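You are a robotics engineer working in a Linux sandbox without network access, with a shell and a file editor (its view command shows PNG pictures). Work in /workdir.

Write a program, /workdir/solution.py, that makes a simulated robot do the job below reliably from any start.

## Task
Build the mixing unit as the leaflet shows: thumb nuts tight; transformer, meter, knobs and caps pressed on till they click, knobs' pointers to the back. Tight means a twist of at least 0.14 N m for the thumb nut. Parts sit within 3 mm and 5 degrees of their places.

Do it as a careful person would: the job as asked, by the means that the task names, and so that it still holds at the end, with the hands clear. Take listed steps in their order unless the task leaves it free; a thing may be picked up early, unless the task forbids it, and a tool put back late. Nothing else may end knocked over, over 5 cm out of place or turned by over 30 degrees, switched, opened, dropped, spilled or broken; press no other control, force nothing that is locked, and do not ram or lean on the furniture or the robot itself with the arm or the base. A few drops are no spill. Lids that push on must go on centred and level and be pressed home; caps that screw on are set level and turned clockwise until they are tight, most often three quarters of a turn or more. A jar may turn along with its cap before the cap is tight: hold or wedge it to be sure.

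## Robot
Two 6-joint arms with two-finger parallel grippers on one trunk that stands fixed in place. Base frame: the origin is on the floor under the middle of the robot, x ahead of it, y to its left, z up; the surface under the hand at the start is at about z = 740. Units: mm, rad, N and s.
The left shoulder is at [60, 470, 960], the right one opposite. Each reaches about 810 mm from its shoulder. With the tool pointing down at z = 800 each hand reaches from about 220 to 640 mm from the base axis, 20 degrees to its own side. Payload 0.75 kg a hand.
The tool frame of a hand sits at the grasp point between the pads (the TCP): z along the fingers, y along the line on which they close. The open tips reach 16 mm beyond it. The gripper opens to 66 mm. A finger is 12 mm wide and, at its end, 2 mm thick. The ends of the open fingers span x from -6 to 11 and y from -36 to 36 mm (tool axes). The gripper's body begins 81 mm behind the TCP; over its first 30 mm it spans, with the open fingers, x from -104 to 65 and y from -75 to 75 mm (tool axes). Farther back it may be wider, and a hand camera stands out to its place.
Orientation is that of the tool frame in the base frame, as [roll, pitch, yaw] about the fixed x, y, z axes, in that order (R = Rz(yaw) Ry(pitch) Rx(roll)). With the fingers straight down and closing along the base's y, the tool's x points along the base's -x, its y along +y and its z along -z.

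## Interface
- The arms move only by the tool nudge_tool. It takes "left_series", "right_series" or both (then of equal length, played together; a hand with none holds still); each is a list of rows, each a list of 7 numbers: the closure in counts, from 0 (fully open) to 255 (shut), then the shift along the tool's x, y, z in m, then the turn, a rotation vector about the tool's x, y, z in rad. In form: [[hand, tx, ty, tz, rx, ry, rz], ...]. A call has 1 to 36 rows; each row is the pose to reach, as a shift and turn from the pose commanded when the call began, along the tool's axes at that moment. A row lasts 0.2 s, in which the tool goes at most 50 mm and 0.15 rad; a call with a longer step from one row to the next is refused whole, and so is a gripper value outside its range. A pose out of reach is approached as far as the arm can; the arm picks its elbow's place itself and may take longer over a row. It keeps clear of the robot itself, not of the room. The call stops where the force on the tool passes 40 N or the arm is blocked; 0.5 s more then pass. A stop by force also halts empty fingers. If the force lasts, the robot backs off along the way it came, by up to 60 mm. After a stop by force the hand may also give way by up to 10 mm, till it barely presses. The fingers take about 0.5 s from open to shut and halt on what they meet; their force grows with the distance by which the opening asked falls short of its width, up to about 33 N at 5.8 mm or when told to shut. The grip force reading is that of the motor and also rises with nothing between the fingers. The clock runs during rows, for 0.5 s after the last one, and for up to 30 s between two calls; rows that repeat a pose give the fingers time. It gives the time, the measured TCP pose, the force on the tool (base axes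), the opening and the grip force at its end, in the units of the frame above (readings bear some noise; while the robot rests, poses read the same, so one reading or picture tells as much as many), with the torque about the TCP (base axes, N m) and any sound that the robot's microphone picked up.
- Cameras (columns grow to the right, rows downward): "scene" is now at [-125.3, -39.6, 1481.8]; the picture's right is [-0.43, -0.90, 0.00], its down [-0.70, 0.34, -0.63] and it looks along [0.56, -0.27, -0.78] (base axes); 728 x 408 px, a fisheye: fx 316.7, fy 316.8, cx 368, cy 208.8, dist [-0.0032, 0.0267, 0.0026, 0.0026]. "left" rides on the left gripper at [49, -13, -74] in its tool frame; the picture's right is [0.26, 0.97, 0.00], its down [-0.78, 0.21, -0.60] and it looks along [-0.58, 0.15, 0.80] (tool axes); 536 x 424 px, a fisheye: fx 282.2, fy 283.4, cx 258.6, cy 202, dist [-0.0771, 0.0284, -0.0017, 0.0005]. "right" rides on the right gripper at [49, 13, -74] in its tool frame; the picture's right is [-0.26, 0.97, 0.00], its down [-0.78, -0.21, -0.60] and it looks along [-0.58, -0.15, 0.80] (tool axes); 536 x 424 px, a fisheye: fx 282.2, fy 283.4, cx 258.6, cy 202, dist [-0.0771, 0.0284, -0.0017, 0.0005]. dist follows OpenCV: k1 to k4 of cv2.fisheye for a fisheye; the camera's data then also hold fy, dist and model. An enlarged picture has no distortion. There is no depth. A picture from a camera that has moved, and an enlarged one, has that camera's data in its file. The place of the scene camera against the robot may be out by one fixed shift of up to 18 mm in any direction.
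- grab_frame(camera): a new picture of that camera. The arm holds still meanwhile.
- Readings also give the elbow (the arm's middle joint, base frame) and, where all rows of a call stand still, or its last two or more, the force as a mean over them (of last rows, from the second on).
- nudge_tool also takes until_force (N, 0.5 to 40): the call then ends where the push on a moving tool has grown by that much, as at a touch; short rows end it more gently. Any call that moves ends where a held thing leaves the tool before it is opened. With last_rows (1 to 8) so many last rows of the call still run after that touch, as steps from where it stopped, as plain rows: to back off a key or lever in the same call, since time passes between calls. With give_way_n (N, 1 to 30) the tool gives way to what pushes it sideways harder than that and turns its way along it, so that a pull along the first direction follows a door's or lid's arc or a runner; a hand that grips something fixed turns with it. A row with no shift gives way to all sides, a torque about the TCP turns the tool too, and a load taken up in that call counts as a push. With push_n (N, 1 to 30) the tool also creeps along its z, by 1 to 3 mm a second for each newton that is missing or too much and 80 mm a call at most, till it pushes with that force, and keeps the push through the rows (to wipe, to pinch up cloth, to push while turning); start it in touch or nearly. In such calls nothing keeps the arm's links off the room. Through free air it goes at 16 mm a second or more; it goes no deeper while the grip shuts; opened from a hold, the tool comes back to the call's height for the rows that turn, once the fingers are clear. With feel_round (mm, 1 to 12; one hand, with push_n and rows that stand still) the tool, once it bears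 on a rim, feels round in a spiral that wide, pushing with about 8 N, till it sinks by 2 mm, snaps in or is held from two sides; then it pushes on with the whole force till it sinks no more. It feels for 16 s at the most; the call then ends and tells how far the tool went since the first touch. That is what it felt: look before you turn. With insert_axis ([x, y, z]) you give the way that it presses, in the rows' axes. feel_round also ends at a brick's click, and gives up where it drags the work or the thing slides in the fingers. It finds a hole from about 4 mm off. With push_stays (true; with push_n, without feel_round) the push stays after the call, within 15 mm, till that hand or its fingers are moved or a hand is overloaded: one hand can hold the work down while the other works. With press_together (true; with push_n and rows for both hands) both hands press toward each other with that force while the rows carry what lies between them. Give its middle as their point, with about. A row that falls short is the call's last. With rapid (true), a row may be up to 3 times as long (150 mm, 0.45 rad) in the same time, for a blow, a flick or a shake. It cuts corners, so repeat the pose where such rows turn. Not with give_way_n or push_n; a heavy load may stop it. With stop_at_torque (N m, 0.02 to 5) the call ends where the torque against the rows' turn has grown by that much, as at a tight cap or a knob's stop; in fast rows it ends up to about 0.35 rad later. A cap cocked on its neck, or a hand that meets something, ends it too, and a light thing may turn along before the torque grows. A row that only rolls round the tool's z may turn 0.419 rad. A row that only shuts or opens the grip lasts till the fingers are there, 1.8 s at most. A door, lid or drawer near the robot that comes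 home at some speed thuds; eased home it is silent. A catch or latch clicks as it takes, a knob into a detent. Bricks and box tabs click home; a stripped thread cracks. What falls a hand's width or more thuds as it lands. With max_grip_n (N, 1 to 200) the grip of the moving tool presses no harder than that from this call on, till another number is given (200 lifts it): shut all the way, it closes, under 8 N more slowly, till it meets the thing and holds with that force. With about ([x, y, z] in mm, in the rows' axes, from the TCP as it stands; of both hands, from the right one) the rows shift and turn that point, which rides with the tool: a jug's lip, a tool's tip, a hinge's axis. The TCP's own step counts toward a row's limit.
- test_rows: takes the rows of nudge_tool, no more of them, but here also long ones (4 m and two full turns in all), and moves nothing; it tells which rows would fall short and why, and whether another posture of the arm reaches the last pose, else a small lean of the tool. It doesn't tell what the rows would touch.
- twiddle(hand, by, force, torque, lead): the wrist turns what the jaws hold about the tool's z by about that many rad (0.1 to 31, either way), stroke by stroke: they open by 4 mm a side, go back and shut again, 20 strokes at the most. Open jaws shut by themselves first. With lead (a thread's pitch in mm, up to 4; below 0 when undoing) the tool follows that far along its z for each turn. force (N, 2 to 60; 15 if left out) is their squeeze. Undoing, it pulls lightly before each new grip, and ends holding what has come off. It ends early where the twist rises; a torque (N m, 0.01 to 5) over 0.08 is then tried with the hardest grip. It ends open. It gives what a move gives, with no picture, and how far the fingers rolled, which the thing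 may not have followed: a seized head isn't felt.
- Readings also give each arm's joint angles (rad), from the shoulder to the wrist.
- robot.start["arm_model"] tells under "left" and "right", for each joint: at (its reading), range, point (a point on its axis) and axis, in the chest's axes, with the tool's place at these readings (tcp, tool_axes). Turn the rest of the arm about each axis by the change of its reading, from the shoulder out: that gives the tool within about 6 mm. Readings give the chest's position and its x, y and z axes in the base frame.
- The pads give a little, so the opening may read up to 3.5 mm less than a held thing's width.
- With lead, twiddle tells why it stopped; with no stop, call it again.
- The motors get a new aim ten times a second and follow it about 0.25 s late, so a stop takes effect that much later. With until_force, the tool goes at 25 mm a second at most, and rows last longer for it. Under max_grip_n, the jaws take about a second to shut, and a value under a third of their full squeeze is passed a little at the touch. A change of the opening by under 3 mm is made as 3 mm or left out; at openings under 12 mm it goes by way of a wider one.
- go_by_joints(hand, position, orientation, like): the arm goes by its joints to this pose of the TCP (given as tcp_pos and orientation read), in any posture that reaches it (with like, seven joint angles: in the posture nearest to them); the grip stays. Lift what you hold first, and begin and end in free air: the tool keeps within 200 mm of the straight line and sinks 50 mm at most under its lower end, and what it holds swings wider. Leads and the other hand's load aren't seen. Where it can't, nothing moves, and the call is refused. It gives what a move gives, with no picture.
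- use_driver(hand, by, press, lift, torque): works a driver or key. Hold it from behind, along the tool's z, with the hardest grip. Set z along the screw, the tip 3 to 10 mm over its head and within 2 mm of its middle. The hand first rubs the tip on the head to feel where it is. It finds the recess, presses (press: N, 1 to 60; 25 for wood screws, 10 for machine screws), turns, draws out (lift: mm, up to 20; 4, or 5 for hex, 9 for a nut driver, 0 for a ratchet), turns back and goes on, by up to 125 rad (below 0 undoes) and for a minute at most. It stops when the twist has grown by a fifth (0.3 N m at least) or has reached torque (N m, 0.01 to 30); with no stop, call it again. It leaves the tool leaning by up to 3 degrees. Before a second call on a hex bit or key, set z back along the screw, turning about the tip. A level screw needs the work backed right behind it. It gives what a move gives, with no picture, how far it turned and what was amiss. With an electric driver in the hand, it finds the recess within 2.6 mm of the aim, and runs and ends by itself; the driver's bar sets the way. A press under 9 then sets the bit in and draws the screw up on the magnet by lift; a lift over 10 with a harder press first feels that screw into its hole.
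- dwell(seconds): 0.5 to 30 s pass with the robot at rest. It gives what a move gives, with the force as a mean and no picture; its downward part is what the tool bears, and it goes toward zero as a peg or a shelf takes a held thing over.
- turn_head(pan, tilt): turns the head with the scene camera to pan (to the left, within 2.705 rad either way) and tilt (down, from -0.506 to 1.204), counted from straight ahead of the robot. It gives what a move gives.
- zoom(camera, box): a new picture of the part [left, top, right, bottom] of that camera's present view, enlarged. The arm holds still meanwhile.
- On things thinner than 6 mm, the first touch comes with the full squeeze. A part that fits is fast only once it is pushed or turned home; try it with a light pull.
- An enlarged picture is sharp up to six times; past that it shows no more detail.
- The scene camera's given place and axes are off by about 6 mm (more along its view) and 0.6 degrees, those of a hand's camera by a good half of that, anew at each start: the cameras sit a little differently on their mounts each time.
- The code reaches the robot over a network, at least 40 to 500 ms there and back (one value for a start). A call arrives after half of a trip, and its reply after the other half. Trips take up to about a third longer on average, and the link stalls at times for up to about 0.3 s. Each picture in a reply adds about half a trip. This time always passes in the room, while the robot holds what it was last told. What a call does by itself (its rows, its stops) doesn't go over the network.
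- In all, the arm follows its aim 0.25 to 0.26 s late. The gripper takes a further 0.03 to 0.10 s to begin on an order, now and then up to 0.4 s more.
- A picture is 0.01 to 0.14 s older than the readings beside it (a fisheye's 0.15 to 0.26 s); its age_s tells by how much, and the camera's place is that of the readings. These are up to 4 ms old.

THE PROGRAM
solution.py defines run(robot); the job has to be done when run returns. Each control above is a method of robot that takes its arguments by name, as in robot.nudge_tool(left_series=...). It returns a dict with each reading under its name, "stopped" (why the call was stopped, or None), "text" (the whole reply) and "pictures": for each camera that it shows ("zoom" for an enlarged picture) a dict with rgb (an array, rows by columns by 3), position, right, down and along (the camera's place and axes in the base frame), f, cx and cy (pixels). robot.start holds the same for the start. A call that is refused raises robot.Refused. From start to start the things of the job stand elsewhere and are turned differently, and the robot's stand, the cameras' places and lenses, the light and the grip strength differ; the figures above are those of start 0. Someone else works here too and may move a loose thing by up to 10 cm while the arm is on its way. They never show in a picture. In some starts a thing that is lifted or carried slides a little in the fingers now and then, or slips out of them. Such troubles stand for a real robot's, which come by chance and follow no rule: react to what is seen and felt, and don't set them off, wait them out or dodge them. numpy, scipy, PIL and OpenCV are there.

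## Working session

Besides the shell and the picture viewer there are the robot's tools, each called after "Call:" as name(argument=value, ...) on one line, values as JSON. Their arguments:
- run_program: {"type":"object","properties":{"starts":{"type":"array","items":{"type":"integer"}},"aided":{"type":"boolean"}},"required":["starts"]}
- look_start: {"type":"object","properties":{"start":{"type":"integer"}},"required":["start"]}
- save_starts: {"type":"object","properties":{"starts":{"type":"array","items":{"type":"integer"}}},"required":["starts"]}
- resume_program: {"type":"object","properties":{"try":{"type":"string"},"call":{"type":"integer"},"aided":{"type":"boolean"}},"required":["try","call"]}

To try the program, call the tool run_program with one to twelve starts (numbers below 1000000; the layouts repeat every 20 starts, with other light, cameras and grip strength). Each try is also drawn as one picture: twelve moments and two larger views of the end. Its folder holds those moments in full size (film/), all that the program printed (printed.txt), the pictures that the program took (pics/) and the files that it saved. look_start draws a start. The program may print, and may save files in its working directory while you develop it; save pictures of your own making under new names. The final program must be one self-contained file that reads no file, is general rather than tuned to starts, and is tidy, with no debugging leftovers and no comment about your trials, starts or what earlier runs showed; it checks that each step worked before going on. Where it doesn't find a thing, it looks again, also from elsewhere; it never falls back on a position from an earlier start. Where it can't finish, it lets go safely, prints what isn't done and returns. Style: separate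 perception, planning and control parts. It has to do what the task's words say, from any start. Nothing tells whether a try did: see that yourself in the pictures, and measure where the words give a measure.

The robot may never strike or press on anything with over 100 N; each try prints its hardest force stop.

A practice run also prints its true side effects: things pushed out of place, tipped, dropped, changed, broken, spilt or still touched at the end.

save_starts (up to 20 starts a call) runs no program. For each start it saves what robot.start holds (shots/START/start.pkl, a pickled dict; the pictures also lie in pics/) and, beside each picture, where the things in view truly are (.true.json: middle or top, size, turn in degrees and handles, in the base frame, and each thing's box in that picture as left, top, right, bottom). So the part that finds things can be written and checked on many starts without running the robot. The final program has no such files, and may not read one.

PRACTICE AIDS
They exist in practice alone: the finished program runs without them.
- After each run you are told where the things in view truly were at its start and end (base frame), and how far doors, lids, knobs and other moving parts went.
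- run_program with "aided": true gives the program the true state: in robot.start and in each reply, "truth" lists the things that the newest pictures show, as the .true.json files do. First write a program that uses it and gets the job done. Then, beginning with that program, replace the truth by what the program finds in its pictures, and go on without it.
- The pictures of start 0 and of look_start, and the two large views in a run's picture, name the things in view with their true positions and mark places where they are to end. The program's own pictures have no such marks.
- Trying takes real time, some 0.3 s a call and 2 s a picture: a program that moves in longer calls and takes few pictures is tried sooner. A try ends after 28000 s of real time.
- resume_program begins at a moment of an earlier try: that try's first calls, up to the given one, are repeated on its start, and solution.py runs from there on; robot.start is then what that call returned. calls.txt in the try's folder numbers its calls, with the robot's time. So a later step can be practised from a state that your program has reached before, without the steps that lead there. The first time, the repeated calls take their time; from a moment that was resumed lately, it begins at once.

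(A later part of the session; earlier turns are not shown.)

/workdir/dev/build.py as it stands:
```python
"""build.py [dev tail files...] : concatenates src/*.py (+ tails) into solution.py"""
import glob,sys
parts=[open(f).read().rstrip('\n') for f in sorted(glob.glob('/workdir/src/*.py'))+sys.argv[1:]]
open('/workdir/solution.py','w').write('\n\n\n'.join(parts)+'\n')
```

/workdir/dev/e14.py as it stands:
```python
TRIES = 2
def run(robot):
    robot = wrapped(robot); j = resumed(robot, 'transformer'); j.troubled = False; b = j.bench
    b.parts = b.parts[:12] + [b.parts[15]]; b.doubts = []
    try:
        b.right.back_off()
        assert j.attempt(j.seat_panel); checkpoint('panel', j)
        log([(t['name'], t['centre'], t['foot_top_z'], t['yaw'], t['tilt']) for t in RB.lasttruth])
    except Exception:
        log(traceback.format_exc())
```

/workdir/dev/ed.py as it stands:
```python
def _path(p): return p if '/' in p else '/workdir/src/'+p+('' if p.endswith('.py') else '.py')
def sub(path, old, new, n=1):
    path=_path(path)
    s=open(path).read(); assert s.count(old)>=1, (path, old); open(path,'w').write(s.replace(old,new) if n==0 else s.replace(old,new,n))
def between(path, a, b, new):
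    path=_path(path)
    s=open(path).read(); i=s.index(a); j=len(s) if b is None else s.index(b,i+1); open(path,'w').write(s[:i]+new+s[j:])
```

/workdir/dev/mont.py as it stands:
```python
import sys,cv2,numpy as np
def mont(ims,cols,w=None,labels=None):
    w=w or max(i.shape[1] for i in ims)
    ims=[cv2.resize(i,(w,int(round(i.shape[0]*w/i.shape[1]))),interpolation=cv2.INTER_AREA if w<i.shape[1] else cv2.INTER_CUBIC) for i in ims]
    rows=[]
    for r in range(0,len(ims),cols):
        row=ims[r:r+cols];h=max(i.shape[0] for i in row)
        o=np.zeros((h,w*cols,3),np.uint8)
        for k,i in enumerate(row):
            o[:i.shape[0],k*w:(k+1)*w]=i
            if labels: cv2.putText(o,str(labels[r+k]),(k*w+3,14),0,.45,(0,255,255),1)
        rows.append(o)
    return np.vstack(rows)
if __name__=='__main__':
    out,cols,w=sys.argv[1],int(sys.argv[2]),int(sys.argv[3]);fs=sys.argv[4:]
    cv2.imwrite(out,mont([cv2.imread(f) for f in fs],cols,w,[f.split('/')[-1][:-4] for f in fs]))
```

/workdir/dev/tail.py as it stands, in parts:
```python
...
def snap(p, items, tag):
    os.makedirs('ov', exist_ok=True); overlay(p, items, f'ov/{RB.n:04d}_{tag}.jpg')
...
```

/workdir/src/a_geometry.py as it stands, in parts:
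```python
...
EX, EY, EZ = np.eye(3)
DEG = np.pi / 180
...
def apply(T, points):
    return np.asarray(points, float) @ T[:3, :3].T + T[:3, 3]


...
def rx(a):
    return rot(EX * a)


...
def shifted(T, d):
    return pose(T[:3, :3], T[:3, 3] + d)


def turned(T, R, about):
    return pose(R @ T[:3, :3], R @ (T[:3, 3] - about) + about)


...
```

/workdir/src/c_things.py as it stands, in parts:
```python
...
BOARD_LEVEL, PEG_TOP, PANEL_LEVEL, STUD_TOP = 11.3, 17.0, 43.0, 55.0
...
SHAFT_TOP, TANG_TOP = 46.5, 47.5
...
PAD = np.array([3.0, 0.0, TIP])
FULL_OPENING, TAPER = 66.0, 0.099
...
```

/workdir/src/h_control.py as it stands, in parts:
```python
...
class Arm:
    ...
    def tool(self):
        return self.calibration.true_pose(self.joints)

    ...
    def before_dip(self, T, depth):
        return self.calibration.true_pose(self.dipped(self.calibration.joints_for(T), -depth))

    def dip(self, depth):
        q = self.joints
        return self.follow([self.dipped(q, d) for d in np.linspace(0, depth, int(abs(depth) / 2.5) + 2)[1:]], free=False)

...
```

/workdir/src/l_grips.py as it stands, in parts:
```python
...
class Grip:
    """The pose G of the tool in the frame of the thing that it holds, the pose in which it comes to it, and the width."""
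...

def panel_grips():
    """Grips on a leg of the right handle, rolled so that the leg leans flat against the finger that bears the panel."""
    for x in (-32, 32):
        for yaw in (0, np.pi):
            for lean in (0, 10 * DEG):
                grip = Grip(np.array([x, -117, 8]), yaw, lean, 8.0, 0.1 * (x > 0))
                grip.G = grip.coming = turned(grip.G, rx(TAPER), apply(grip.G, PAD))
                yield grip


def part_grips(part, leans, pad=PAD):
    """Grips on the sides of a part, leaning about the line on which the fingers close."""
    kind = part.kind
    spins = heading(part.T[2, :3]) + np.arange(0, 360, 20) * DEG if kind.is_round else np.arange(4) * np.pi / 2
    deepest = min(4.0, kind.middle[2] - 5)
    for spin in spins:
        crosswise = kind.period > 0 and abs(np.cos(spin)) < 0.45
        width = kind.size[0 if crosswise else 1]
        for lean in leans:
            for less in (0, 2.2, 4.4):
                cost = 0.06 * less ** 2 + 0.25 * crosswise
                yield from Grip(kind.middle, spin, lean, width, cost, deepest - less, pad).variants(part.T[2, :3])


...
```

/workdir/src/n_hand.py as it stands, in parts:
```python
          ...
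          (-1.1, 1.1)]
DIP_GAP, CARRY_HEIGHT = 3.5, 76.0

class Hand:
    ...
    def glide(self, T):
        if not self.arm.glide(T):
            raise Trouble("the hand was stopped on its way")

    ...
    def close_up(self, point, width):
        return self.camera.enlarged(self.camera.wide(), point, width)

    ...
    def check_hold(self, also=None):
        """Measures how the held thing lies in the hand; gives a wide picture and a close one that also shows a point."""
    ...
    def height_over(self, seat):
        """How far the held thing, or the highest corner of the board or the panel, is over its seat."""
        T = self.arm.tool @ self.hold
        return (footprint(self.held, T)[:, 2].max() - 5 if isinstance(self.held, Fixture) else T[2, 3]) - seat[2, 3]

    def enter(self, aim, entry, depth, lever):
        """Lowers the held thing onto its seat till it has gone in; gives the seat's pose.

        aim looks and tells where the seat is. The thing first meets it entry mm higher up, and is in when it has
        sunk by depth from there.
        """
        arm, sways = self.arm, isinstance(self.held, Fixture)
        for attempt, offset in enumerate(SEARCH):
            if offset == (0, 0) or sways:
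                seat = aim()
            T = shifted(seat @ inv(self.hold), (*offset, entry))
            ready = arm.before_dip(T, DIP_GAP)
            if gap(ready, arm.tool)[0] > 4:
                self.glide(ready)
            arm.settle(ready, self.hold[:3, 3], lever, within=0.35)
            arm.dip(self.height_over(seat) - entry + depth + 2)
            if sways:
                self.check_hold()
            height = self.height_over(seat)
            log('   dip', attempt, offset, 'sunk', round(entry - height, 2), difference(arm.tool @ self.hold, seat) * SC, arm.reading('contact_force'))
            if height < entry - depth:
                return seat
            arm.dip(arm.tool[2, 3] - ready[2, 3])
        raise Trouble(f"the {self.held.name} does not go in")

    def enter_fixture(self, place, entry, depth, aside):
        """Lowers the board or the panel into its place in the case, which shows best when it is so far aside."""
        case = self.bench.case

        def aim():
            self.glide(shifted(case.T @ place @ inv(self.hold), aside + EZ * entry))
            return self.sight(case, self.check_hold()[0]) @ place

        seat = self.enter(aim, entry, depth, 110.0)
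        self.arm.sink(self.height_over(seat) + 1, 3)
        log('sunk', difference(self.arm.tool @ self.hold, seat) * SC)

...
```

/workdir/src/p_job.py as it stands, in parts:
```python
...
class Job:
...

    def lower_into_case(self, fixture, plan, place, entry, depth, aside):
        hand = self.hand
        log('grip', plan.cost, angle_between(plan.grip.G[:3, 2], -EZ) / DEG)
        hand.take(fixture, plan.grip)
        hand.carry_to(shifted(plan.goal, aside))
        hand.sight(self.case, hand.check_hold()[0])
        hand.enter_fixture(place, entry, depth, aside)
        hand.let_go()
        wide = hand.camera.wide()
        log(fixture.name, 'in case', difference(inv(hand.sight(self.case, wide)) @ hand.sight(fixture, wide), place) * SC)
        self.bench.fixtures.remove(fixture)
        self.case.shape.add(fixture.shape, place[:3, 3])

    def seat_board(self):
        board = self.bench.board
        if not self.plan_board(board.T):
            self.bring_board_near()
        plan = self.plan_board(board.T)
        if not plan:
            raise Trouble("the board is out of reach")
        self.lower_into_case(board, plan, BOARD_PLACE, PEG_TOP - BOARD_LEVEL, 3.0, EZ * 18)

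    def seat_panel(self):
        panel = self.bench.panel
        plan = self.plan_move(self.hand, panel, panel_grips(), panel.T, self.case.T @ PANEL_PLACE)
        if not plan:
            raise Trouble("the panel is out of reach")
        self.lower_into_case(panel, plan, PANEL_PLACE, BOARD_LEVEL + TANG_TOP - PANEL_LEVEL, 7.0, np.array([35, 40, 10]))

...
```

View /tmp/r37.png

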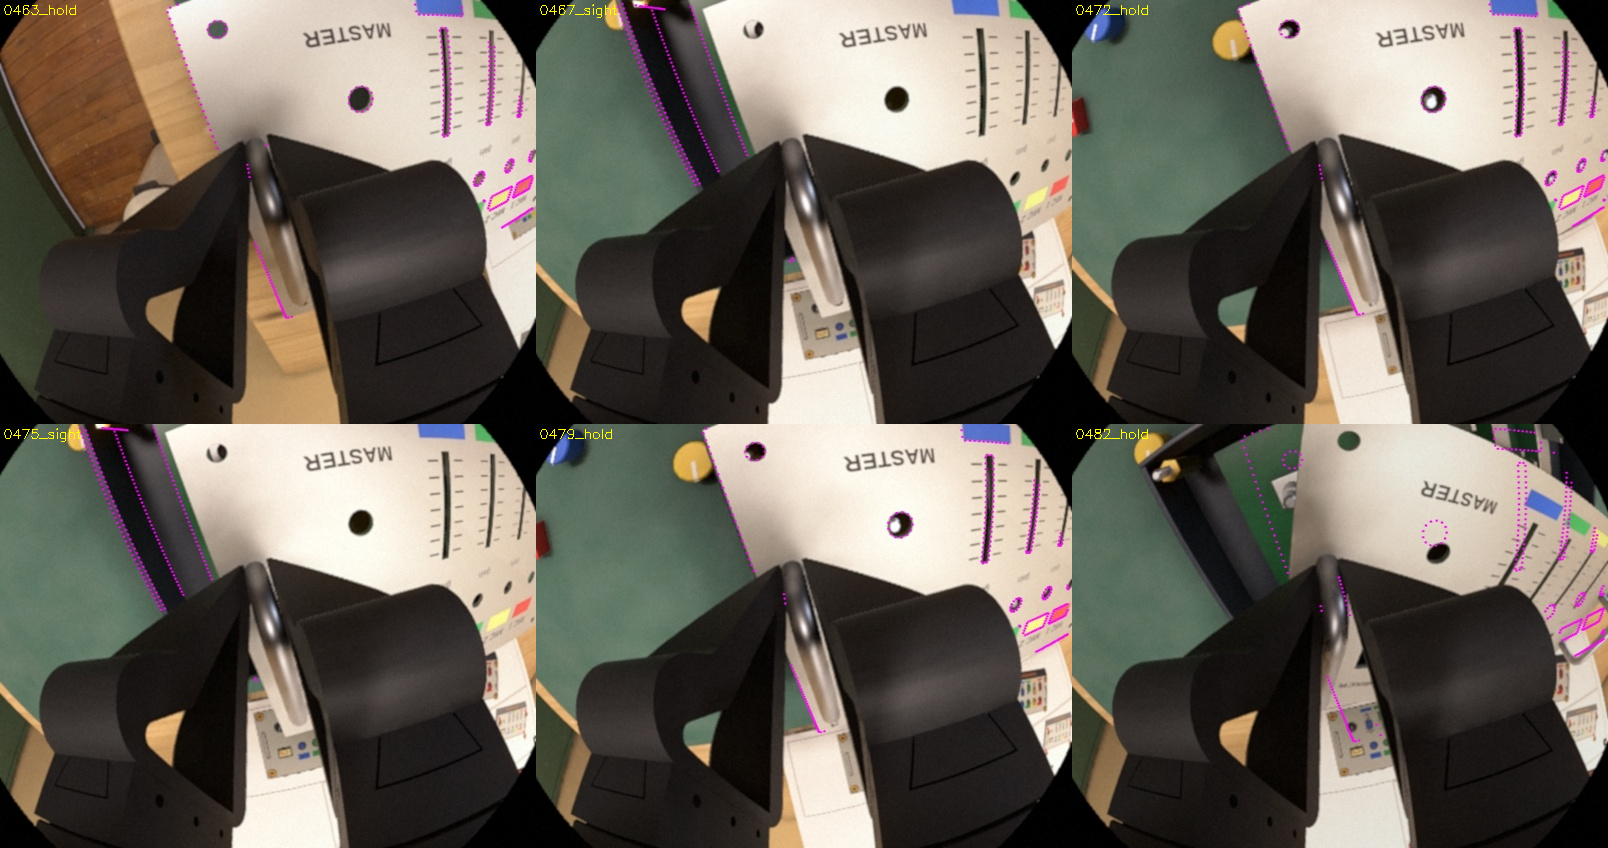

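```bash
cd /workdir; cat > /tmp/ed1.py <<'EOF'
exec(open('/workdir/dev/ed.py').read())
between('l_grips', 'def panel_grips', 'def part_grips', '''def panel_grips():
    """Grips on the right handle's front leg, rolled so that the leg leans flat against the finger that bears it."""
    for lean in np.array([0, 10, -10, 20]) * DEG:
        grip = Grip(np.array([-32, -117, 8]), 0.0, lean, 8.0)
        grip.G = grip.coming = turned(grip.G, rx(TAPER), apply(grip.G, PAD))
        yield grip


''')
sub('n_hand', 'def enter(self, aim, entry, depth, lever):', 'def enter(self, aim, entry, depth, lever, clearance=3.5):')
sub('n_hand', 'arm.before_dip(T, DIP_GAP)', 'arm.before_dip(T, clearance)')
sub('n_hand', 'DIP_GAP, CARRY_HEIGHT = 3.5, 76.0', 'CARRY_HEIGHT = 76.0')
sub('n_hand', '''            arm.dip(self.height_over(seat) - entry + depth + 2)
''', '''            if sways: snap(self.close_up(apply(seat, (-77, -117, 12)), 25), [], 'hole')
            arm.dip((arm.tool @ self.hold)[2, 3] - seat[2, 3] - entry + depth + 2)
''')
sub('n_hand', '''            arm.dip(arm.tool[2, 3] - ready[2, 3])
''', '''            arm.dip(arm.tool[2, 3] - ready[2, 3])
            if sways:
                self.glide(shifted(arm.tool, EZ * 15))
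                self.check_hold()
''')
sub('n_hand', 'def enter_fixture(self, place, entry, depth, aside):', 'def enter_fixture(self, place, entry, clearance, aside):')
sub('n_hand', 'self.enter(aim, entry, depth, 110.0)', 'self.enter(aim, entry, 2.0, 110.0, clearance)')
sub('p_job', '''plan, place, entry, depth, aside):''', '''plan, place, entry, clearance, aside):''')
sub('p_job', '''hand.enter_fixture(place, entry, depth, aside)''', '''hand.enter_fixture(place, entry, clearance, aside)''')
sub('p_job', '''PEG_TOP - BOARD_LEVEL, 3.0, EZ * 18)''', '''PEG_TOP - BOARD_LEVEL, 3.5, EZ * 18)''')
sub('p_job', '''BOARD_LEVEL + TANG_TOP - PANEL_LEVEL, 7.0, np.array([35, 40, 10]))''', '''STUD_TOP - PANEL_LEVEL, 7.0, np.array([70, 35, 16]))''')
EOF
python3 /tmp/ed1.py; python3 dev/build.py dev/tail.py dev/e14.py
```

```text
(no output)
```

Call:
resume_program(try="021_start106", call=450, aided=true)

```text
start 106: the program ran to its end; ended at 1069 s after 345 calls; force stops 0; side effects: mx panel is still touched; picture: runs/024_start106/film.png
truly, at the start (base frame, mm): circuit board middle [534.0, -43.0, 771.0], turned -90.0 degrees; mixing unit panel middle [529.0, -648.0, 766.0], turned -90.0 degrees; copper transformer middle [296.0, -14.0, 760.0], turned 95.0 degrees; level meter middle [445.0, 99.0, 758.0], turned -153.0 degrees; gain knob middle [270.0, -790.0, 750.0], turned 113.0 degrees; fader cap middle [379.0, -658.0, 755.0], turned -107.0 degrees; thumb nut middle [424.0, -54.0, 754.0], turned 115.0 degrees; gain knob middle [389.0, -533.0, 756.0], turned -98.0 degrees; fader cap middle [404.0, -776.0, 755.0], turned 10.0 degrees; thumb nut middle [510.0, 103.0, 750.0], turned 178.0 degrees; gain knob middle [303.0, -677.0, 756.0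], turned 69.0 degrees; fader cap middle [384.0, -727.0, 755.0], turned -124.0 degrees; thumb nut middle [372.0, -57.0, 754.0], turned -65.0 degrees; gain knob middle [340.0, -604.0, 756.0], turned -128.0 degrees; fader cap middle [294.0, -544.0, 755.0], turned 129.0 degrees; thumb nut middle [381.0, 52.0, 754.0], turned 46.0 degrees
truly, at the end (base frame, mm): circuit board middle [467.0, -387.0, 783.0], turned -88.0 degrees; mixing unit panel middle [465.0, -385.0, 846.0], turned -87.0 degrees; copper transformer middle [523.0, -359.0, 774.0], turned 35.0 degrees; level meter middle [497.0, -460.0, 779.0], turned -88.0 degrees; fader cap middle [379.0, -658.0, 755.0], turned -107.0 degrees; thumb nut middle [424.0, -54.0, 754.0], turned 115.0 degrees; gain knob middle [389.0, -533.0, 756.0], turned -98.0 degrees; fader cap middle [404.0, -776.0, 755.0], turned 10.0 degrees; thumb nut middle [510.0, 103.0, 750.0], turned 178.0 degrees; gain knob middle [303.0, -677.0, 756.0], turned 69.0 degrees; fader cap middle [384.0, -727.0, 755.0], turned -124.0 degrees; thumb nut middle [372.0, -57.0, 754.0], turned -65.0 degrees; gain knob middle [340.0, -604.0, 756.0], turned -128.0 degrees; fader cap middle [294.0, -544.0, 755.0], turned 129.0 degrees; thumb nut middle [381.0, 52.0, 754.0], turned 46.0 degrees; master knob middle [386.0, -176.0, 756.0], turned 62.0 degrees
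Trouble: the panel does not go in.
Trouble: the panel does not go in.
```

```bash
cd /workdir; cut -c1-260 $(ls -d runs/*/ | tail -1)out.txt; d=$(ls -d runs/*/ | tail -1)ov; python3 dev/mont.py /tmp/r38.png 4 400 $d/*
```

```text
[451 1s] grip 0.0832197923379289 5.672282172948948
[456 4s]     sight panel 0.98 452 [ 1.15 -1.24 -0.38  2.7   2.72  7.58]
[458 5s]       settle [ 0.19 -1.07  1.04 -0.08 -0.09 -0.14] [ 0.   -5.76  0.   -3.75 -3.6   6.07]
[459 6s]       settle [-0.86  0.94 -0.03  0.09  0.03 -0.01] [0.  0.  0.  0.  5.7 0. ]
[459 6s]     at grip [ 0.88 -0.96  0.08 -7.56 -2.58  0.25]
[462 10s]     hold 0.93 [ -0.05  -0.7   -0.37  17.51  35.26 -14.75] 8.3
[464 12s]     hold 0.95 [-0.05 -0.02  0.18 -0.49  0.82 -0.2 ] 8.3
[466 16s]     hold 0.96 [ 0.01 -0.03 -0.17  1.33  2.43 -0.14] 8.3
[466 16s]     sight case 0.86 126 [-0.04  0.23  1.49 -4.34 -2.53 -1.82]
[468 18s]     hold 0.96 [ 0.01  0.   -0.02  0.53  0.21  0.26] 8.3
[468 18s]     sight case 0.86 124 [-0.02  0.02  1.3  -6.34 -2.71  0.85]
[469 19s]       settle [-0.31  0.4   0.08 -0.09 -0.01  0.17] [ 0.    0.    0.    1.97  0.   -3.54]
[470 20s]       settle [-0.28  0.3   0.05 -0.09 -0.01  0.17] [ 0.    0.    0.    0.    0.   -2.23]
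[471 21s]       settle [-0.34  0.29  0.01 -0.09 -0.01  0.17] [ 0.    0.    0.    0.    0.   -2.51]
[472 22s]       settle [-0.4   0.29 -0.02 -0.09 -0.01  0.17] [ 0.    0.    0.    0.    0.   -2.78]
[473 23s]       settle [-0.36  0.19 -0.06 -0.09 -0.01  0.17] [ 0.    0.    0.    0.    0.   -2.53]
[478 27s]     hold 0.95 [ 0.04  0.09 -0.23 -0.7  11.04  0.75] 8.3
[478 27s]    dip 0 (0, 0) sunk 1.92 [-1.02  0.11  8.08  3.59 21.86  0.93] [1.1, -0.4, -4.6]
[481 30s]     hold 0.95 [ 0.05 -0.07  0.28 -1.3   4.27 -0.53] 8.3
[483 32s]     hold 0.96 [-0.01 -0.02  0.06 -0.34  1.62 -0.82] 8.3
[483 32s]     sight case 0.86 125 [-0.04  0.27  1.55 -5.39 -2.45 -0.34]
[484 33s]       settle [-0.38 -0.22  0.47 -0.07 -0.14 -0.43] [ 0.   -3.32  0.    0.    0.    0.  ]
[485 34s]       settle [ 0.22 -0.83 -0.35 -0.03  0.25 -0.86] [ 0.    1.83  0.   -4.47  0.    7.86]
[486 35s]       settle [-0.49 -0.05 -0.21  0.04  0.14 -0.3 ] [0.   1.68 0.   0.   0.   0.  ]
[487 35s]       settle [ 1.12 -0.91  0.26 -0.13 -0.24 -1.  ] [ 0.   -3.28  0.   -4.56  0.   12.54]
[488 36s]       settle [-0.19  0.31  0.07  0.06 -0.25  0.13] [ 0.    0.    0.    1.85  0.   -2.71]
[493 40s]     hold 0.95 [ 0.    0.04 -0.14  1.98  3.03  2.74] 8.3
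[493 40s]    dip 1 (0, 0) sunk 1.19 [-1.26 -0.56  8.58 -3.75 14.48  1.68] [0.6, -0.4, -3.9]
[496 43s]     hold 0.94 [ 0.05 -0.02  0.13  0.02  2.2  -0.37] 8.3
[498 45s]     hold 0.96 [-0.02 -0.01  0.03 -0.09  1.01 -0.39] 8.3
[498 45s]     sight case 0.88 125 [-0.01 -0.37  1.32 -6.85 -2.28 -1.07]
[499 46s]       settle [ 1.15 -0.3  -0.2  -0.06 -0.03 -0.28] [ 0.    1.87  0.    0.   -4.9   0.  ]
[500 47s]       settle [-0.4  -0.39 -0.11 -0.01  0.18 -0.04] [ 0.    0.    0.   -2.54  0.    0.  ]
[501 47s]       settle [ 0.16 -0.62 -0.19 -0.07  0.19 -0.39] [ 0.    0.    0.   -3.71  0.    4.95]
[502 48s]       settle [ 0.53 -0.43 -0.21 -0.07  0.08 -0.39] [ 0.    0.    0.   -2.4   0.    5.73]
[503 49s]       settle [ 0.35 -0.24 -0.16  0.05  0.08 -0.36] [0.   0.   0.   0.   0.   3.37]
[508 53s]     hold 0.94 [ 0.11  0.02 -0.02 -5.15 18.09 -0.54] 8.3
[508 53s]    dip 2 (0.9, 0) sunk 0.73 [-0.46  0.22  9.26  6.06 24.54  2.09] [-0.2, -0.4, -3.0]
[511 56s]     hold 0.95 [ 0.03  0.    0.07 -0.01  1.1  -1.96] 8.3
[513 57s]     hold 0.95 [ 0.   -0.02  0.    0.15  1.33 -0.73] 8.3
[513 57s]     sight case 0.85 124 [-0.06  0.44  1.77 -5.27 -2.81 -0.32]
[514 58s]       settle [-1.42 -0.34  0.17  0.09  0.26 -0.17] [-1.92 -1.55  0.    0.    6.92  0.  ]
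[515 59s]       settle [-0.44 -0.03 -0.25  0.1   0.09  0.16] [ 0.    1.79  0.    0.    0.   -2.62]
[516 60s]       settle [ 0.14 -0.05 -0.17  0.1  -0.02  0.04] [0. 0. 0. 0. 0. 0.]
[520 62s]     hold 0.91 [-0.04  0.04  0.03 -8.04 -3.57  6.01] 8.1
[520 62s]    dip 3 (-0.9, 0) sunk 0.53 [-1.09  0.3  11.19  7.13  3.29 -2.78] [-1.5, 0.3, -1.0]
[523 65s]     hold 0.94 [ 0.12 -0.    0.    3.38 10.75 -9.24] 8.3
[525 67s]     hold 0.96 [-0.02 -0.01 -0.04  0.46  1.61 -1.38] 8.3
[525 67s]     sight case 0.87 125 [-2.68 -0.28  1.79 -4.74 -1.54 -0.1 ]
[526 68s]       settle [ 0.97 -0.31  0.12 -0.07 -0.13 -0.49] [0.   0.   0.   0.   0.   6.77]
[527 69s]       settle [-0.33  0.76  0.2   0.02 -0.2   0.85] [ 0.    0.    0.    4.33  0.   -8.37]
[528 69s]       settle [ 0.93 -0.54 -0.08 -0.18 -0.08 -0.19] [ 0.    0.    0.   -3.02  0.    7.11]
[529 70s]       settle [ 0.72 -0.2  -0.11 -0.17 -0.08  0.03] [ 0.    0.    0.    0.   -3.11  0.  ]
[530 70s]       settle [-0.23  0.15 -0.    0.01 -0.03  0.52] [ 0.    0.    0.    0.    0.   -3.48]
[535 74s]     hold 0.92 [ -0.02   0.04   0.05 -10.25  -0.75   3.99] 8.1
[535 74s]    dip 4 (0, 0.9) sunk 0.39 [ 0.79  0.74 11.28  6.23  0.01 -6.76] [-0.8, 0.7, -0.8]
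[538 76s]     hold 0.94 [ 0.1  -0.01  0.02  2.94 10.52 -9.26] 8.1
[540 78s]     hold 0.96 [-0.01 -0.   -0.04  0.65  1.66 -1.23] 8.3
[540 78s]     sight case 0.88 124 [-0.03  0.27  1.84 -4.91 -2.42  0.22]
[541 79s]       settle [ 0.83 -0.13 -0.07  0.06 -0.18 -0.02] [ 0.    0.    0.    0.   -3.53  0.  ]
[542 79s]       settle [ 0.21  0.14 -0.08  0.17  0.04  0.02] [0. 0. 0. 0. 0. 0.]
[546 82s]     hold 0.94 [-0.07  0.06 -0.01 -7.29 -8.32 21.19] 8.1
[546 82s]    dip 5 (0, -0.9) sunk 0.54 [  1.68  -1.29  11.17   5.67   0.15 -18.86] [0.4, 0.3, -1.6]
[549 85s]     hold 0.95 [  0.09  -0.06   0.11   9.01  25.17 -16.6 ] 8.3
[551 87s]     hold 0.95 [ 0.05 -0.02 -0.08  0.73  1.13 -0.85] 8.3
[551 87s]     sight case 0.86 126 [-0.02 -0.16  2.   -4.86 -2.16 -0.09]
[552 89s]       settle [-0.26  0.29  0.1  -0.04  0.06 -0.46] [0.   0.   0.   1.68 0.   0.  ]
[553 89s]       settle [-0.51  0.35  0.11 -0.03  0.06 -0.23] [ 0.    0.    0.    2.08  0.   -2.74]
[554 90s]       settle [-0.41  0.35  0.11 -0.03  0.06 -0.23] [0. 0. 0. 0. 0. 0.]
[558 93s]     hold 0.92 [ 0.02  0.04 -0.02 -5.06  0.46  2.27] 8.1
[558 93s]    dip 6 (0, 0) sunk 0.99 [ 0.85 -0.03 10.61  3.54 -0.27  0.01] [-1.4, 0.3, 1.3]
[561 96s]     hold 0.94 [ 0.01 -0.01  0.11 -0.08  6.43 -6.  ] 8.1
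[563 99s]     hold 0.95 [-0.    0.   -0.07  0.78  1.5  -1.28] 8.1
[563 99s]     sight case 0.87 128 [ 0.37  0.09  2.09 -5.78 -2.03  0.3 ]
[564 100s]       settle [ 0.91 -0.35 -0.08 -0.08 -0.04 -0.28] [ 0.    0.    0.   -1.9   0.    6.73]
[565 101s]       settle [-0.18  0.9   0.04  0.06 -0.17  0.75] [ 0.    0.    0.    5.46  0.   -8.21]
[566 101s]       settle [-0.15  0.89  0.01  0.06 -0.17  0.75] [ 0.    0.    0.    5.39  0.   -8.  ]
[567 102s]       settle [-0.43 -0.03 -0.22 -0.16 -0.06  0.9 ] [ 0.    0.    0.    0.    0.   -6.11]
[568 103s]       settle [ 0.36 -0.13 -0.18 -0.11 -0.28  0.69] [ 0.    0.    0.    0.   -4.81 -6.83]
[573 108s]     hold 0.92 [-0.03  0.02  0.09 -7.13 -8.49 11.07] 8.1
[573 108s]    dip 7 (1.1, 1.1) sunk 0.59 [ 0.61  1.48 11.07  7.62  0.89 -4.13] [0.1, -0.6, -4.2]
[576 111s]     hold 0.94 [  0.11  -0.03  -0.     5.5   12.63 -10.17] 8.1
[578 114s]     hold 0.95 [-0.02  0.01 -0.06  0.62  1.6  -1.61] 8.1
[578 114s]     sight case 0.89 129 [-0.74  0.22  1.92 -5.87 -1.75 -0.97]
[579 116s]       settle [-0.48  0.13 -0.08 -0.05  0.16 -0.27] [0. 0. 0. 0. 0. 0.]
[583 119s]     hold 0.94 [-0.08  0.02  0.06 -2.57 -4.14 21.24] 8.1
[583 119s]    dip 8 (-1.1, -1.1) sunk 0.69 [  1.12  -1.06  11.1    6.68   0.47 -11.47] [0.2, 0.2, -1.3]
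[586 123s]     hold 0.94 [  0.17  -0.03   0.     5.45  19.02 -15.58] 8.3
[588 125s]     hold 0.94 [-0.05 -0.01  0.02 -0.09  1.53 -1.09] 8.3
[588 125s]     sight case 0.89 129 [-0.38  0.13  2.17 -5.81 -2.33  1.18]
[589 127s]       settle [ 1.1  -0.55  0.02  0.15  0.16 -0.47] [ 0.    0.    0.   -2.78  0.    9.43]
[590 128s]       settle [ 1.2  -0.46  0.02  0.15  0.16 -0.47] [ 0.    0.    0.   -2.12  0.    9.39]
[591 128s]       settle [0.19 0.16 0.11 0.29 0.04 0.35] [0. 0. 0. 0. 0. 0.]
[595 132s]     hold 0.91 [-0.04  0.02 -0.04  1.5  -1.38  7.37] 8.1
[595 132s]    dip 9 (1.1, -1.1) sunk 0.79 [ 0.87 -1.23  9.75 -4.94  1.3  -6.75] [-0.4, -0.9, -2.9]
[598 135s]     hold 0.94 [ 0.12 -0.02  0.03  0.51  4.97 -4.43] 8.3
[600 137s]     hold 0.94 [-0.04 -0.01  0.02 -0.13  1.14 -1.02] 8.3
[600 137s]     sight case 0.88 127 [ 0.52 -0.1   2.18 -6.25 -2.78 -1.17]
[601 139s]       settle [-1.   -0.75  0.07 -0.17  0.14 -0.33] [ 0.   -2.91  0.   -8.24  5.9   9.26]
[602 140s]       settle [ 0.71 -0.91 -0.52 -0.18  0.08 -0.56] [ 0.    2.32  0.   -6.09  0.   10.16]
[603 141s]       settle [ 0.39  0.09  0.2   0.01 -0.25 -0.27] [ 0.   -1.79  0.    0.    0.    2.91]
[604 142s]       settle [-0.15  0.58 -0.39  0.13 -0.04  0.55] [ 0.    3.07  0.    3.84  0.   -6.09]
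[605 143s]       settle [ 0.54  0.19 -0.09  0.02 -0.31  0.28] [0. 0. 0. 0. 0. 0.]
[609 147s]     hold 0.94 [ -0.05   0.21   0.03 -42.75  -7.92  22.61] 7.6
[609 147s]    dip 10 (-1.1, 1.1) sunk -9.09 [ -0.68   1.37  15.74  46.01   5.85 -15.16] [-1.1, -0.4, 0.0]
[612 150s]     hold 0.94 [  0.18  -0.15   0.12  31.48  43.88 -30.52] 8.1
[612 150s] TROUBLE the panel does not go in
[614 152s]     hold 0.94 [ 0.01  0.01 -0.01  0.48  0.19 -0.07] 8.1
[620 158s]    refound case 0.81 [ 2.52 -1.26 -0.03  0.05  0.05  1.09]
[620 174s] parts [('red fader cap', [383.0, -656.0, 756.0], 0), ('blue gain knob', [345.0, -602.0, 756.0], 0), ('green gain knob', [307.0, -674.0, 757.0], 0), ('blue fader cap', [299.0, -541.0, 756.0], 2), ('yellow gain knob', [394.0, -531.0, 757.0], 0), ('mas
[622 181s]     hold 0.93 [ 0.06 -0.01  0.19  1.59  5.3   1.2 ] 8.1
[626 185s]     put [-2.51  2.87  1.04 11.49  6.97  7.14]
[628 186s] grip 0.09077094965983373 5.672282172948948
[631 188s]     sight panel 0.98 467 [ 1.06 -0.45 -1.07 -9.13 -4.99 -9.8 ]
[633 189s]       settle [-0.1   0.75 -0.44  0.03  0.01  0.06] [0.   2.36 0.   2.63 0.   0.  ]
[633 189s]     at grip [ 0.47 -1.04  1.25 -2.43 -0.82 -2.29]
[636 192s]     hold 0.92 [ -0.06  -0.86  -0.03  19.31  20.99 -16.86] 8.3
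[638 194s]     hold 0.94 [ 0.01 -0.05  0.18 -0.8   1.81 -0.44] 8.3
[640 198s]     hold 0.97 [-0.   -0.01 -0.26  2.17  2.37 -0.69] 8.3
[640 198s]     sight case 0.86 127 [-0.06  0.81  1.23 -4.99 -2.54  0.77]
[642 200s]     hold 0.97 [-0.01 -0.    0.03  0.04  0.34  0.07] 8.3
[642 200s]     sight case 0.87 125 [-0.02 -0.09  1.2  -7.15 -2.54 -0.78]
[643 202s]       settle [-1.89  0.36  0.24  0.06  0.01  0.46] [ 0.   -2.28  0.    0.    5.92 -3.99]
[644 203s]       settle [-0.02  0.07 -0.33  0.05  0.02 -0.32] [0.   2.17 0.   0.   0.   0.  ]
[645 203s]       settle [-0.33  0.16 -0.25  0.   -0.09  0.11] [ 0.    0.    0.    0.    0.   -2.14]
[646 204s]       settle [-0.17  0.14 -0.28  0.06 -0.09 -0.1 ] [0.   1.54 0.   0.   0.   0.  ]
[647 205s]       settle [-0.71  0.3  -0.12  0.07 -0.15  0.45] [ 0.    0.    0.    0.    0.   -5.38]
[652 209s]     hold 0.95 [ 0.11  0.1  -0.22 -4.56 12.86 -1.34] 8.3
[652 209s]    dip 0 (0, 0) sunk 0.38 [-0.35  0.03  9.48  5.06 24.32  0.53] [0.2, 0.0, -3.9]
[655 212s]     hold 0.95 [ 0.01 -0.06  0.23 -1.07  4.17 -1.4 ] 8.3
[657 215s]     hold 0.96 [-0.01 -0.02  0.02  0.27  1.48 -1.23] 8.3
[657 215s]     sight case 0.86 125 [-0.03  0.07  1.32 -7.22 -2.74  0.61]
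[658 216s]       settle [-2.15  0.29  0.03  0.03  0.29 -0.08] [0.   0.   0.   0.   8.79 0.  ]
[659 217s]       settle [ 1.64 -0.95 -0.19 -0.3  -0.43 -1.03] [ 0.    0.    0.   -4.44  0.   14.72]
[660 217s]       settle [ 0.71 -0.33 -0.1  -0.16 -0.55 -0.02] [ 0.    0.    0.    0.   -3.53  0.  ]
[661 218s]       settle [ 0.4  -0.27 -0.33 -0.17 -0.44 -0.02] [ 0.    0.    0.   -1.72  0.    2.85]
[662 219s]       settle [ 0.25 -0.25 -0.39 -0.17 -0.44  0.08] [0. 0. 0. 0. 0. 0.]
[666 222s]     hold 0.94 [ 0.13  0.07 -0.21  2.86 23.66  7.78] 8.3
[666 222s]    dip 1 (0, 0) sunk -0.3 [ 0.4   0.54  8.54  3.98 41.68 -5.56] [0.7, 0.7, -2.8]
[669 226s]     hold 0.96 [ 0.03 -0.09  0.27  1.42 13.92 -2.08] 8.3
[671 228s]     hold 0.94 [-0.01 -0.02 -0.01  0.39  0.69  1.01] 8.3
[671 228s]     sight case 0.85 125 [-1.19  0.12  1.45 -6.01 -1.93 -2.06]
[672 230s]       settle [-1.6  -0.18  0.19  0.05  0.14  0.25] [ 0.   -2.52  0.   -3.38  5.72  0.  ]
[673 231s]       settle [-0.45 -1.31 -0.28 -0.01  0.09 -0.32] [-3.44  1.91  0.    0.    0.   -3.62]
[674 232s]       settle [-0.21 -0.39 -0.24  0.04  0.09 -0.31] [-0.96  1.73  0.    0.    0.    0.  ]
[675 232s]       settle [ 0.55 -0.95  0.31 -0.12 -0.3  -0.57] [ 0.   -3.93  0.   -5.3   0.    8.66]
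[676 233s]       settle [-0.23 -0.12 -0.21 -0.07  0.03 -0.12] [0. 0. 0. 0. 0. 0.]
[680 237s]     hold 0.94 [ 0.01  0.04 -0.1   1.64  3.06  1.03] 8.3
[680 237s]    dip 2 (0.9, 0) sunk 1.52 [ 0.47 -0.01  8.57 -3.36  9.73  3.05] [1.0, -0.5, -5.5]
[683 239s]     hold 0.95 [ 0.08 -0.02  0.12  0.09  1.73  1.13] 8.3
[685 241s]     hold 0.96 [-0.01 -0.01 -0.03  0.33  0.61 -0.1 ] 8.3
[685 241s]     sight case 0.85 125 [-0.03  0.02  1.69 -4.77 -2.33  0.67]
[686 243s]       settle [-0.78  1.36 -0.17  0.02 -0.02  0.46] [ 3.17  0.    0.    0.    0.   -2.99]
[687 244s]       settle [-0.18  0.85 -0.07  0.08 -0.13  0.15] [2.06 0.   0.   0.   0.   0.  ]
[688 244s]       settle [-0.44 -0.05 -0.11  0.19 -0.02 -0.26] [0. 0. 0. 0. 0. 0.]
[692 248s]     hold 0.94 [-0.01  0.01  0.07 -5.85 -1.13  7.62] 8.3
[692 248s]    dip 3 (-0.9, 0) sunk 0.45 [-0.53  0.76 11.3   6.62  2.34  3.74] [-2.1, -0.1, -2.3]
[695 252s]     hold 0.94 [ 0.04  0.    0.06  4.87  9.1  -5.84] 8.3
[697 254s]     hold 0.96 [ 0.02 -0.02 -0.03  0.    1.88 -0.8 ] 8.3
[697 254s]     sight case 0.86 125 [-0.03 -0.12  1.71 -5.33 -2.69  2.45]
[698 256s]       settle [-0.18  1.1   0.16 -0.18 -0.36  0.47] [ 2.78 -2.01  0.    0.    0.    0.  ]
[699 256s]       settle [-0.16  1.32 -0.17 -0.06 -0.31  0.5 ] [3.28 0.   0.   0.   0.   0.  ]
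[700 257s]       settle [-0.22  0.34 -0.2  -0.06 -0.31  0.5 ] [ 0.   0.   0.   0.   0.  -3.6]
[701 258s]       settle [ 0.44  0.22 -0.19 -0.05 -0.42  0.39] [0. 0. 0. 0. 0. 0.]
[705 261s]     hold 0.93 [ -0.06   0.01   0.02  -0.12 -12.07  15.07] 8.3
[705 261s]    dip 4 (0, 0.9) sunk 0.44 [-0.15  1.38 11.29  6.74  3.59 -9.21] [0.4, 0.7, -3.5]
[708 265s]     hold 0.96 [  0.11  -0.03   0.02   4.54  13.66 -10.13] 8.5
[710 267s]     hold 0.96 [-0.03 -0.01  0.02 -0.26  1.61 -1.09] 8.5
[710 267s]     sight case 0.86 125 [-0.34  0.22  1.65 -5.85 -2.8  -2.37]
[711 269s]       settle [ 0.42 -0.51  0.37  0.05  0.12 -0.75] [ 0.   -2.47  0.   -2.47  0.    7.22]
[712 270s]       settle [-0.58  0.1  -0.29  0.12  0.28  0.03] [ 0.    2.56  0.    0.    0.   -2.76]
[713 271s]       settle [ 0.37  0.2  -0.15  0.21  0.29 -0.7 ] [0.   2.33 0.   2.03 0.   3.63]
[714 272s]       settle [ 0.3  -0.59  0.41 -0.05  0.01 -0.46] [ 0.   -3.28  0.   -3.32  0.    5.85]
[715 272s]       settle [-0.81 -0.43 -0.07  0.17  0.28 -0.06] [-1.72  0.    0.    0.    4.23  0.  ]
[720 277s]     hold 0.93 [ 0.06  0.05  0.01 -8.67  3.58  5.33] 8.3
[720 277s]    dip 5 (0, -0.9) sunk 0.68 [ 0.12 -0.08 11.14  7.12  2.64  3.93] [-2.7, 0.5, -2.1]
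[723 281s]     hold 0.95 [ 0.08 -0.04  0.05  6.21 10.94 -5.34] 8.3
[725 283s]     hold 0.96 [-0.06 -0.01  0.04 -0.58  2.35 -1.87] 8.5
[725 284s]     sight case 0.87 131 [-0.76  0.01  1.91 -5.16 -2.17 -0.59]
[726 285s]       settle [ 1.3   0.18 -0.26 -0.05 -0.1  -0.37] [ 0.    2.97  0.    3.45 -4.52  0.  ]
[727 286s]       settle [ 0.8  -0.44 -0.34 -0.22 -0.05 -0.42] [ 0.    0.    0.   -2.86  0.    7.41]
[728 287s]       settle [ 0.32  0.02 -0.26 -0.25 -0.23  0.66] [ 0.    1.6   0.    0.   -4.4  -6.76]
[729 288s]       settle [ 0.19  0.69  0.24 -0.03 -0.33  0.07] [ 0.    0.    0.    4.61  0.   -2.81]
[730 289s]       settle [ 0.03  0.67  0.15 -0.04 -0.22  0.07] [ 0.    0.    0.    4.24  0.   -3.3 ]
[735 293s]     hold 0.92 [ 0.05  0.04 -0.04 -5.89  2.83  3.58] 8.3
[735 293s]    dip 6 (0, 0) sunk 0.33 [ 0.48  0.61 11.24  7.31  0.51  8.21] [-0.8, -0.1, -2.0]
[738 297s]     hold 0.94 [ 0.08 -0.01  0.03  0.99  7.84 -6.66] 8.3
[740 299s]     hold 0.95 [-0.03  0.   -0.02  0.08  1.21 -1.15] 8.3
[740 299s]     sight case 0.87 127 [ 0.34 -0.18  1.98 -5.64 -2.66  0.38]
[741 301s]       settle [ 1.57 -0.34  0.18  0.11 -0.09 -0.62] [ 0.    0.    0.    0.   -4.03  5.69]
[742 302s]       settle [ 0.34 -0.18  0.05  0.1   0.12 -0.29] [0.   0.   0.   0.   0.   3.08]
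[743 303s]       settle [ 0.26 -0.19  0.01  0.1   0.18 -0.29] [0.   0.   0.   0.   0.   2.72]
[744 304s]       settle [ 0.3  -0.2  -0.03  0.1   0.18 -0.29] [0.   0.   0.   0.   0.   2.89]
[745 304s]       settle [ 0.24 -0.11 -0.06  0.1   0.18 -0.29] [0.   0.   0.   0.   0.   2.54]
[750 309s]     hold 0.92 [ 0.01  0.05  0.05 -5.79 -2.37  8.78] 8.3
[750 309s]    dip 7 (1.1, 1.1) sunk 0.7 [ 0.85  1.74 11.01  6.87  1.21 -2.52] [-1.8, 0.4, -3.1]
[753 313s]     hold 0.95 [ 0.1  -0.03  0.05  2.71 14.21 -9.54] 8.3
[755 315s]     hold 0.96 [-0.02 -0.01 -0.05  0.29  0.86 -1.04] 8.3
[755 315s]     sight case 0.87 130 [-0.74  0.34  2.06 -4.06 -2.35 -0.73]
[756 316s]       settle [-0.63 -0.48 -0.04  0.03  0.01 -0.3 ] [ 0.    0.    0.   -2.83  0.    0.  ]
[757 317s]       settle [-1.32 -0.18 -0.03  0.09  0.06 -0.06] [-1.47  0.    0.    0.    6.09  0.  ]
[758 318s]       settle [-0.12 -0.71 -0.07 -0.06 -0.28  0.21] [ 0.    0.    0.   -3.77  0.    0.  ]
[759 318s]       settle [ 0.37 -0.47 -0.01  0.06 -0.39  0.03] [-1.19  0.    0.    0.    0.    0.  ]
[760 319s]       settle [ 0.19  0.36 -0.02  0.05 -0.28  0.25] [0. 0. 0. 0. 0. 0.]
[764 323s]     hold 0.93 [ -0.15   0.08  -0.    -8.28 -12.41  37.15] 8.1
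[764 323s]    dip 8 (-1.1, -1.1) sunk -1.2 [  2.84  -1.86  12.02  13.12   2.41 -34.1 ] [-1.0, 0.6, -4.7]
[767 326s]     hold 0.94 [  0.23  -0.1    0.1    8.58  43.82 -33.88] 8.3
[769 328s]     hold 0.95 [ 0.01 -0.   -0.04  0.14  1.72 -1.77] 8.3
[769 329s]     sight case 0.89 133 [ 0.02 -0.08  2.17 -7.06 -2.28  0.85]
[770 330s]       settle [-0.45  0.44 -0.3   0.03  0.31 -0.07] [ 0.    3.22  0.    2.79  0.   -3.8 ]
[771 331s]       settle [ 0.28 -0.18 -0.29 -0.04  0.32 -0.76] [0.   2.81 0.   0.   0.   4.98]
[772 332s]       settle [ 0.09  0.4   0.13 -0.07 -0.08  0.1 ] [ 0.   0.   0.   2.8  0.  -2.2]
[773 332s]       settle [ 0.02  0.28  0.04 -0.07  0.03  0.1 ] [0. 0. 0. 0. 0. 0.]
[777 336s]     hold 0.93 [-0.01  0.03  0.05 -3.85 -6.34  9.28] 8.3
[777 336s]    dip 9 (1.1, -1.1) sunk 1.33 [ 1.12 -1.16 10.42  5.99  1.06 -6.4 ] [0.1, 1.0, -4.5]
[780 339s]     hold 0.94 [  0.05  -0.04   0.07   3.23  10.04 -10.53] 8.3
[782 341s]     hold 0.93 [ 0.02 -0.02  0.01 -0.83  3.31 -1.9 ] 8.3
[782 341s]     sight case 0.88 135 [-0.08 -0.07  1.95 -6.19 -1.86 -0.47]
[783 342s]       settle [-0.32  0.39  0.19  0.    0.01 -0.25] [ 0.    0.    0.    2.83  0.   -2.35]
[784 343s]       settle [-0.28  0.39  0.16  0.    0.01 -0.25] [ 0.    0.    0.    2.75  0.   -2.13]
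[785 343s]       settle [-0.46  0.45  0.14  0.01 -0.05 -0.03] [ 0.    0.    0.    3.03  0.   -4.26]
[786 344s]       settle [-0.49  0.44  0.07  0.01 -0.05 -0.03] [ 0.    0.    0.    2.83  0.   -4.24]
[787 344s]       settle [-0.55  0.43  0.03  0.01 -0.05 -0.03] [ 0.    0.    0.    2.71  0.   -4.45]
[792 349s]     hold 0.93 [-0.04  0.09 -0.01 -9.11  3.22 20.1 ] 8.1
[792 349s]    dip 10 (-1.1, 1.1) sunk -2.4 [  1.15   1.14  12.62  15.05   8.76 -17.39] [-0.3, -0.4, -0.4]
[795 352s]     hold 0.93 [  0.18  -0.04   0.04   3.46  32.89 -28.17] 8.3
[795 352s] TROUBLE the panel does not go in
[795 352s] Traceback (most recent call last):
  File "solution.py", line 2490, in run
    assert j.attempt(j.seat_panel); checkpoint('panel', j)
           ~~~~~~~~~^^^^^^^^^^^^^^
AssertionError
```

View /tmp/r38.png

```text
read_image /tmp/r38.png failed: ret.returncode=1, ret.stderr=b'convert: the picture is 1600x11644 pixels; each side may be at most 4096\n'
```

```bash
cd /workdir; d=$(ls -d runs/*/ | tail -1)ov; python3 dev/mont.py /tmp/r39.png 4 400 $d/0468_sight.jpg $d/0478_hold.jpg $(ls $d/*hole* | head -10)
```

```text
(no output)
```

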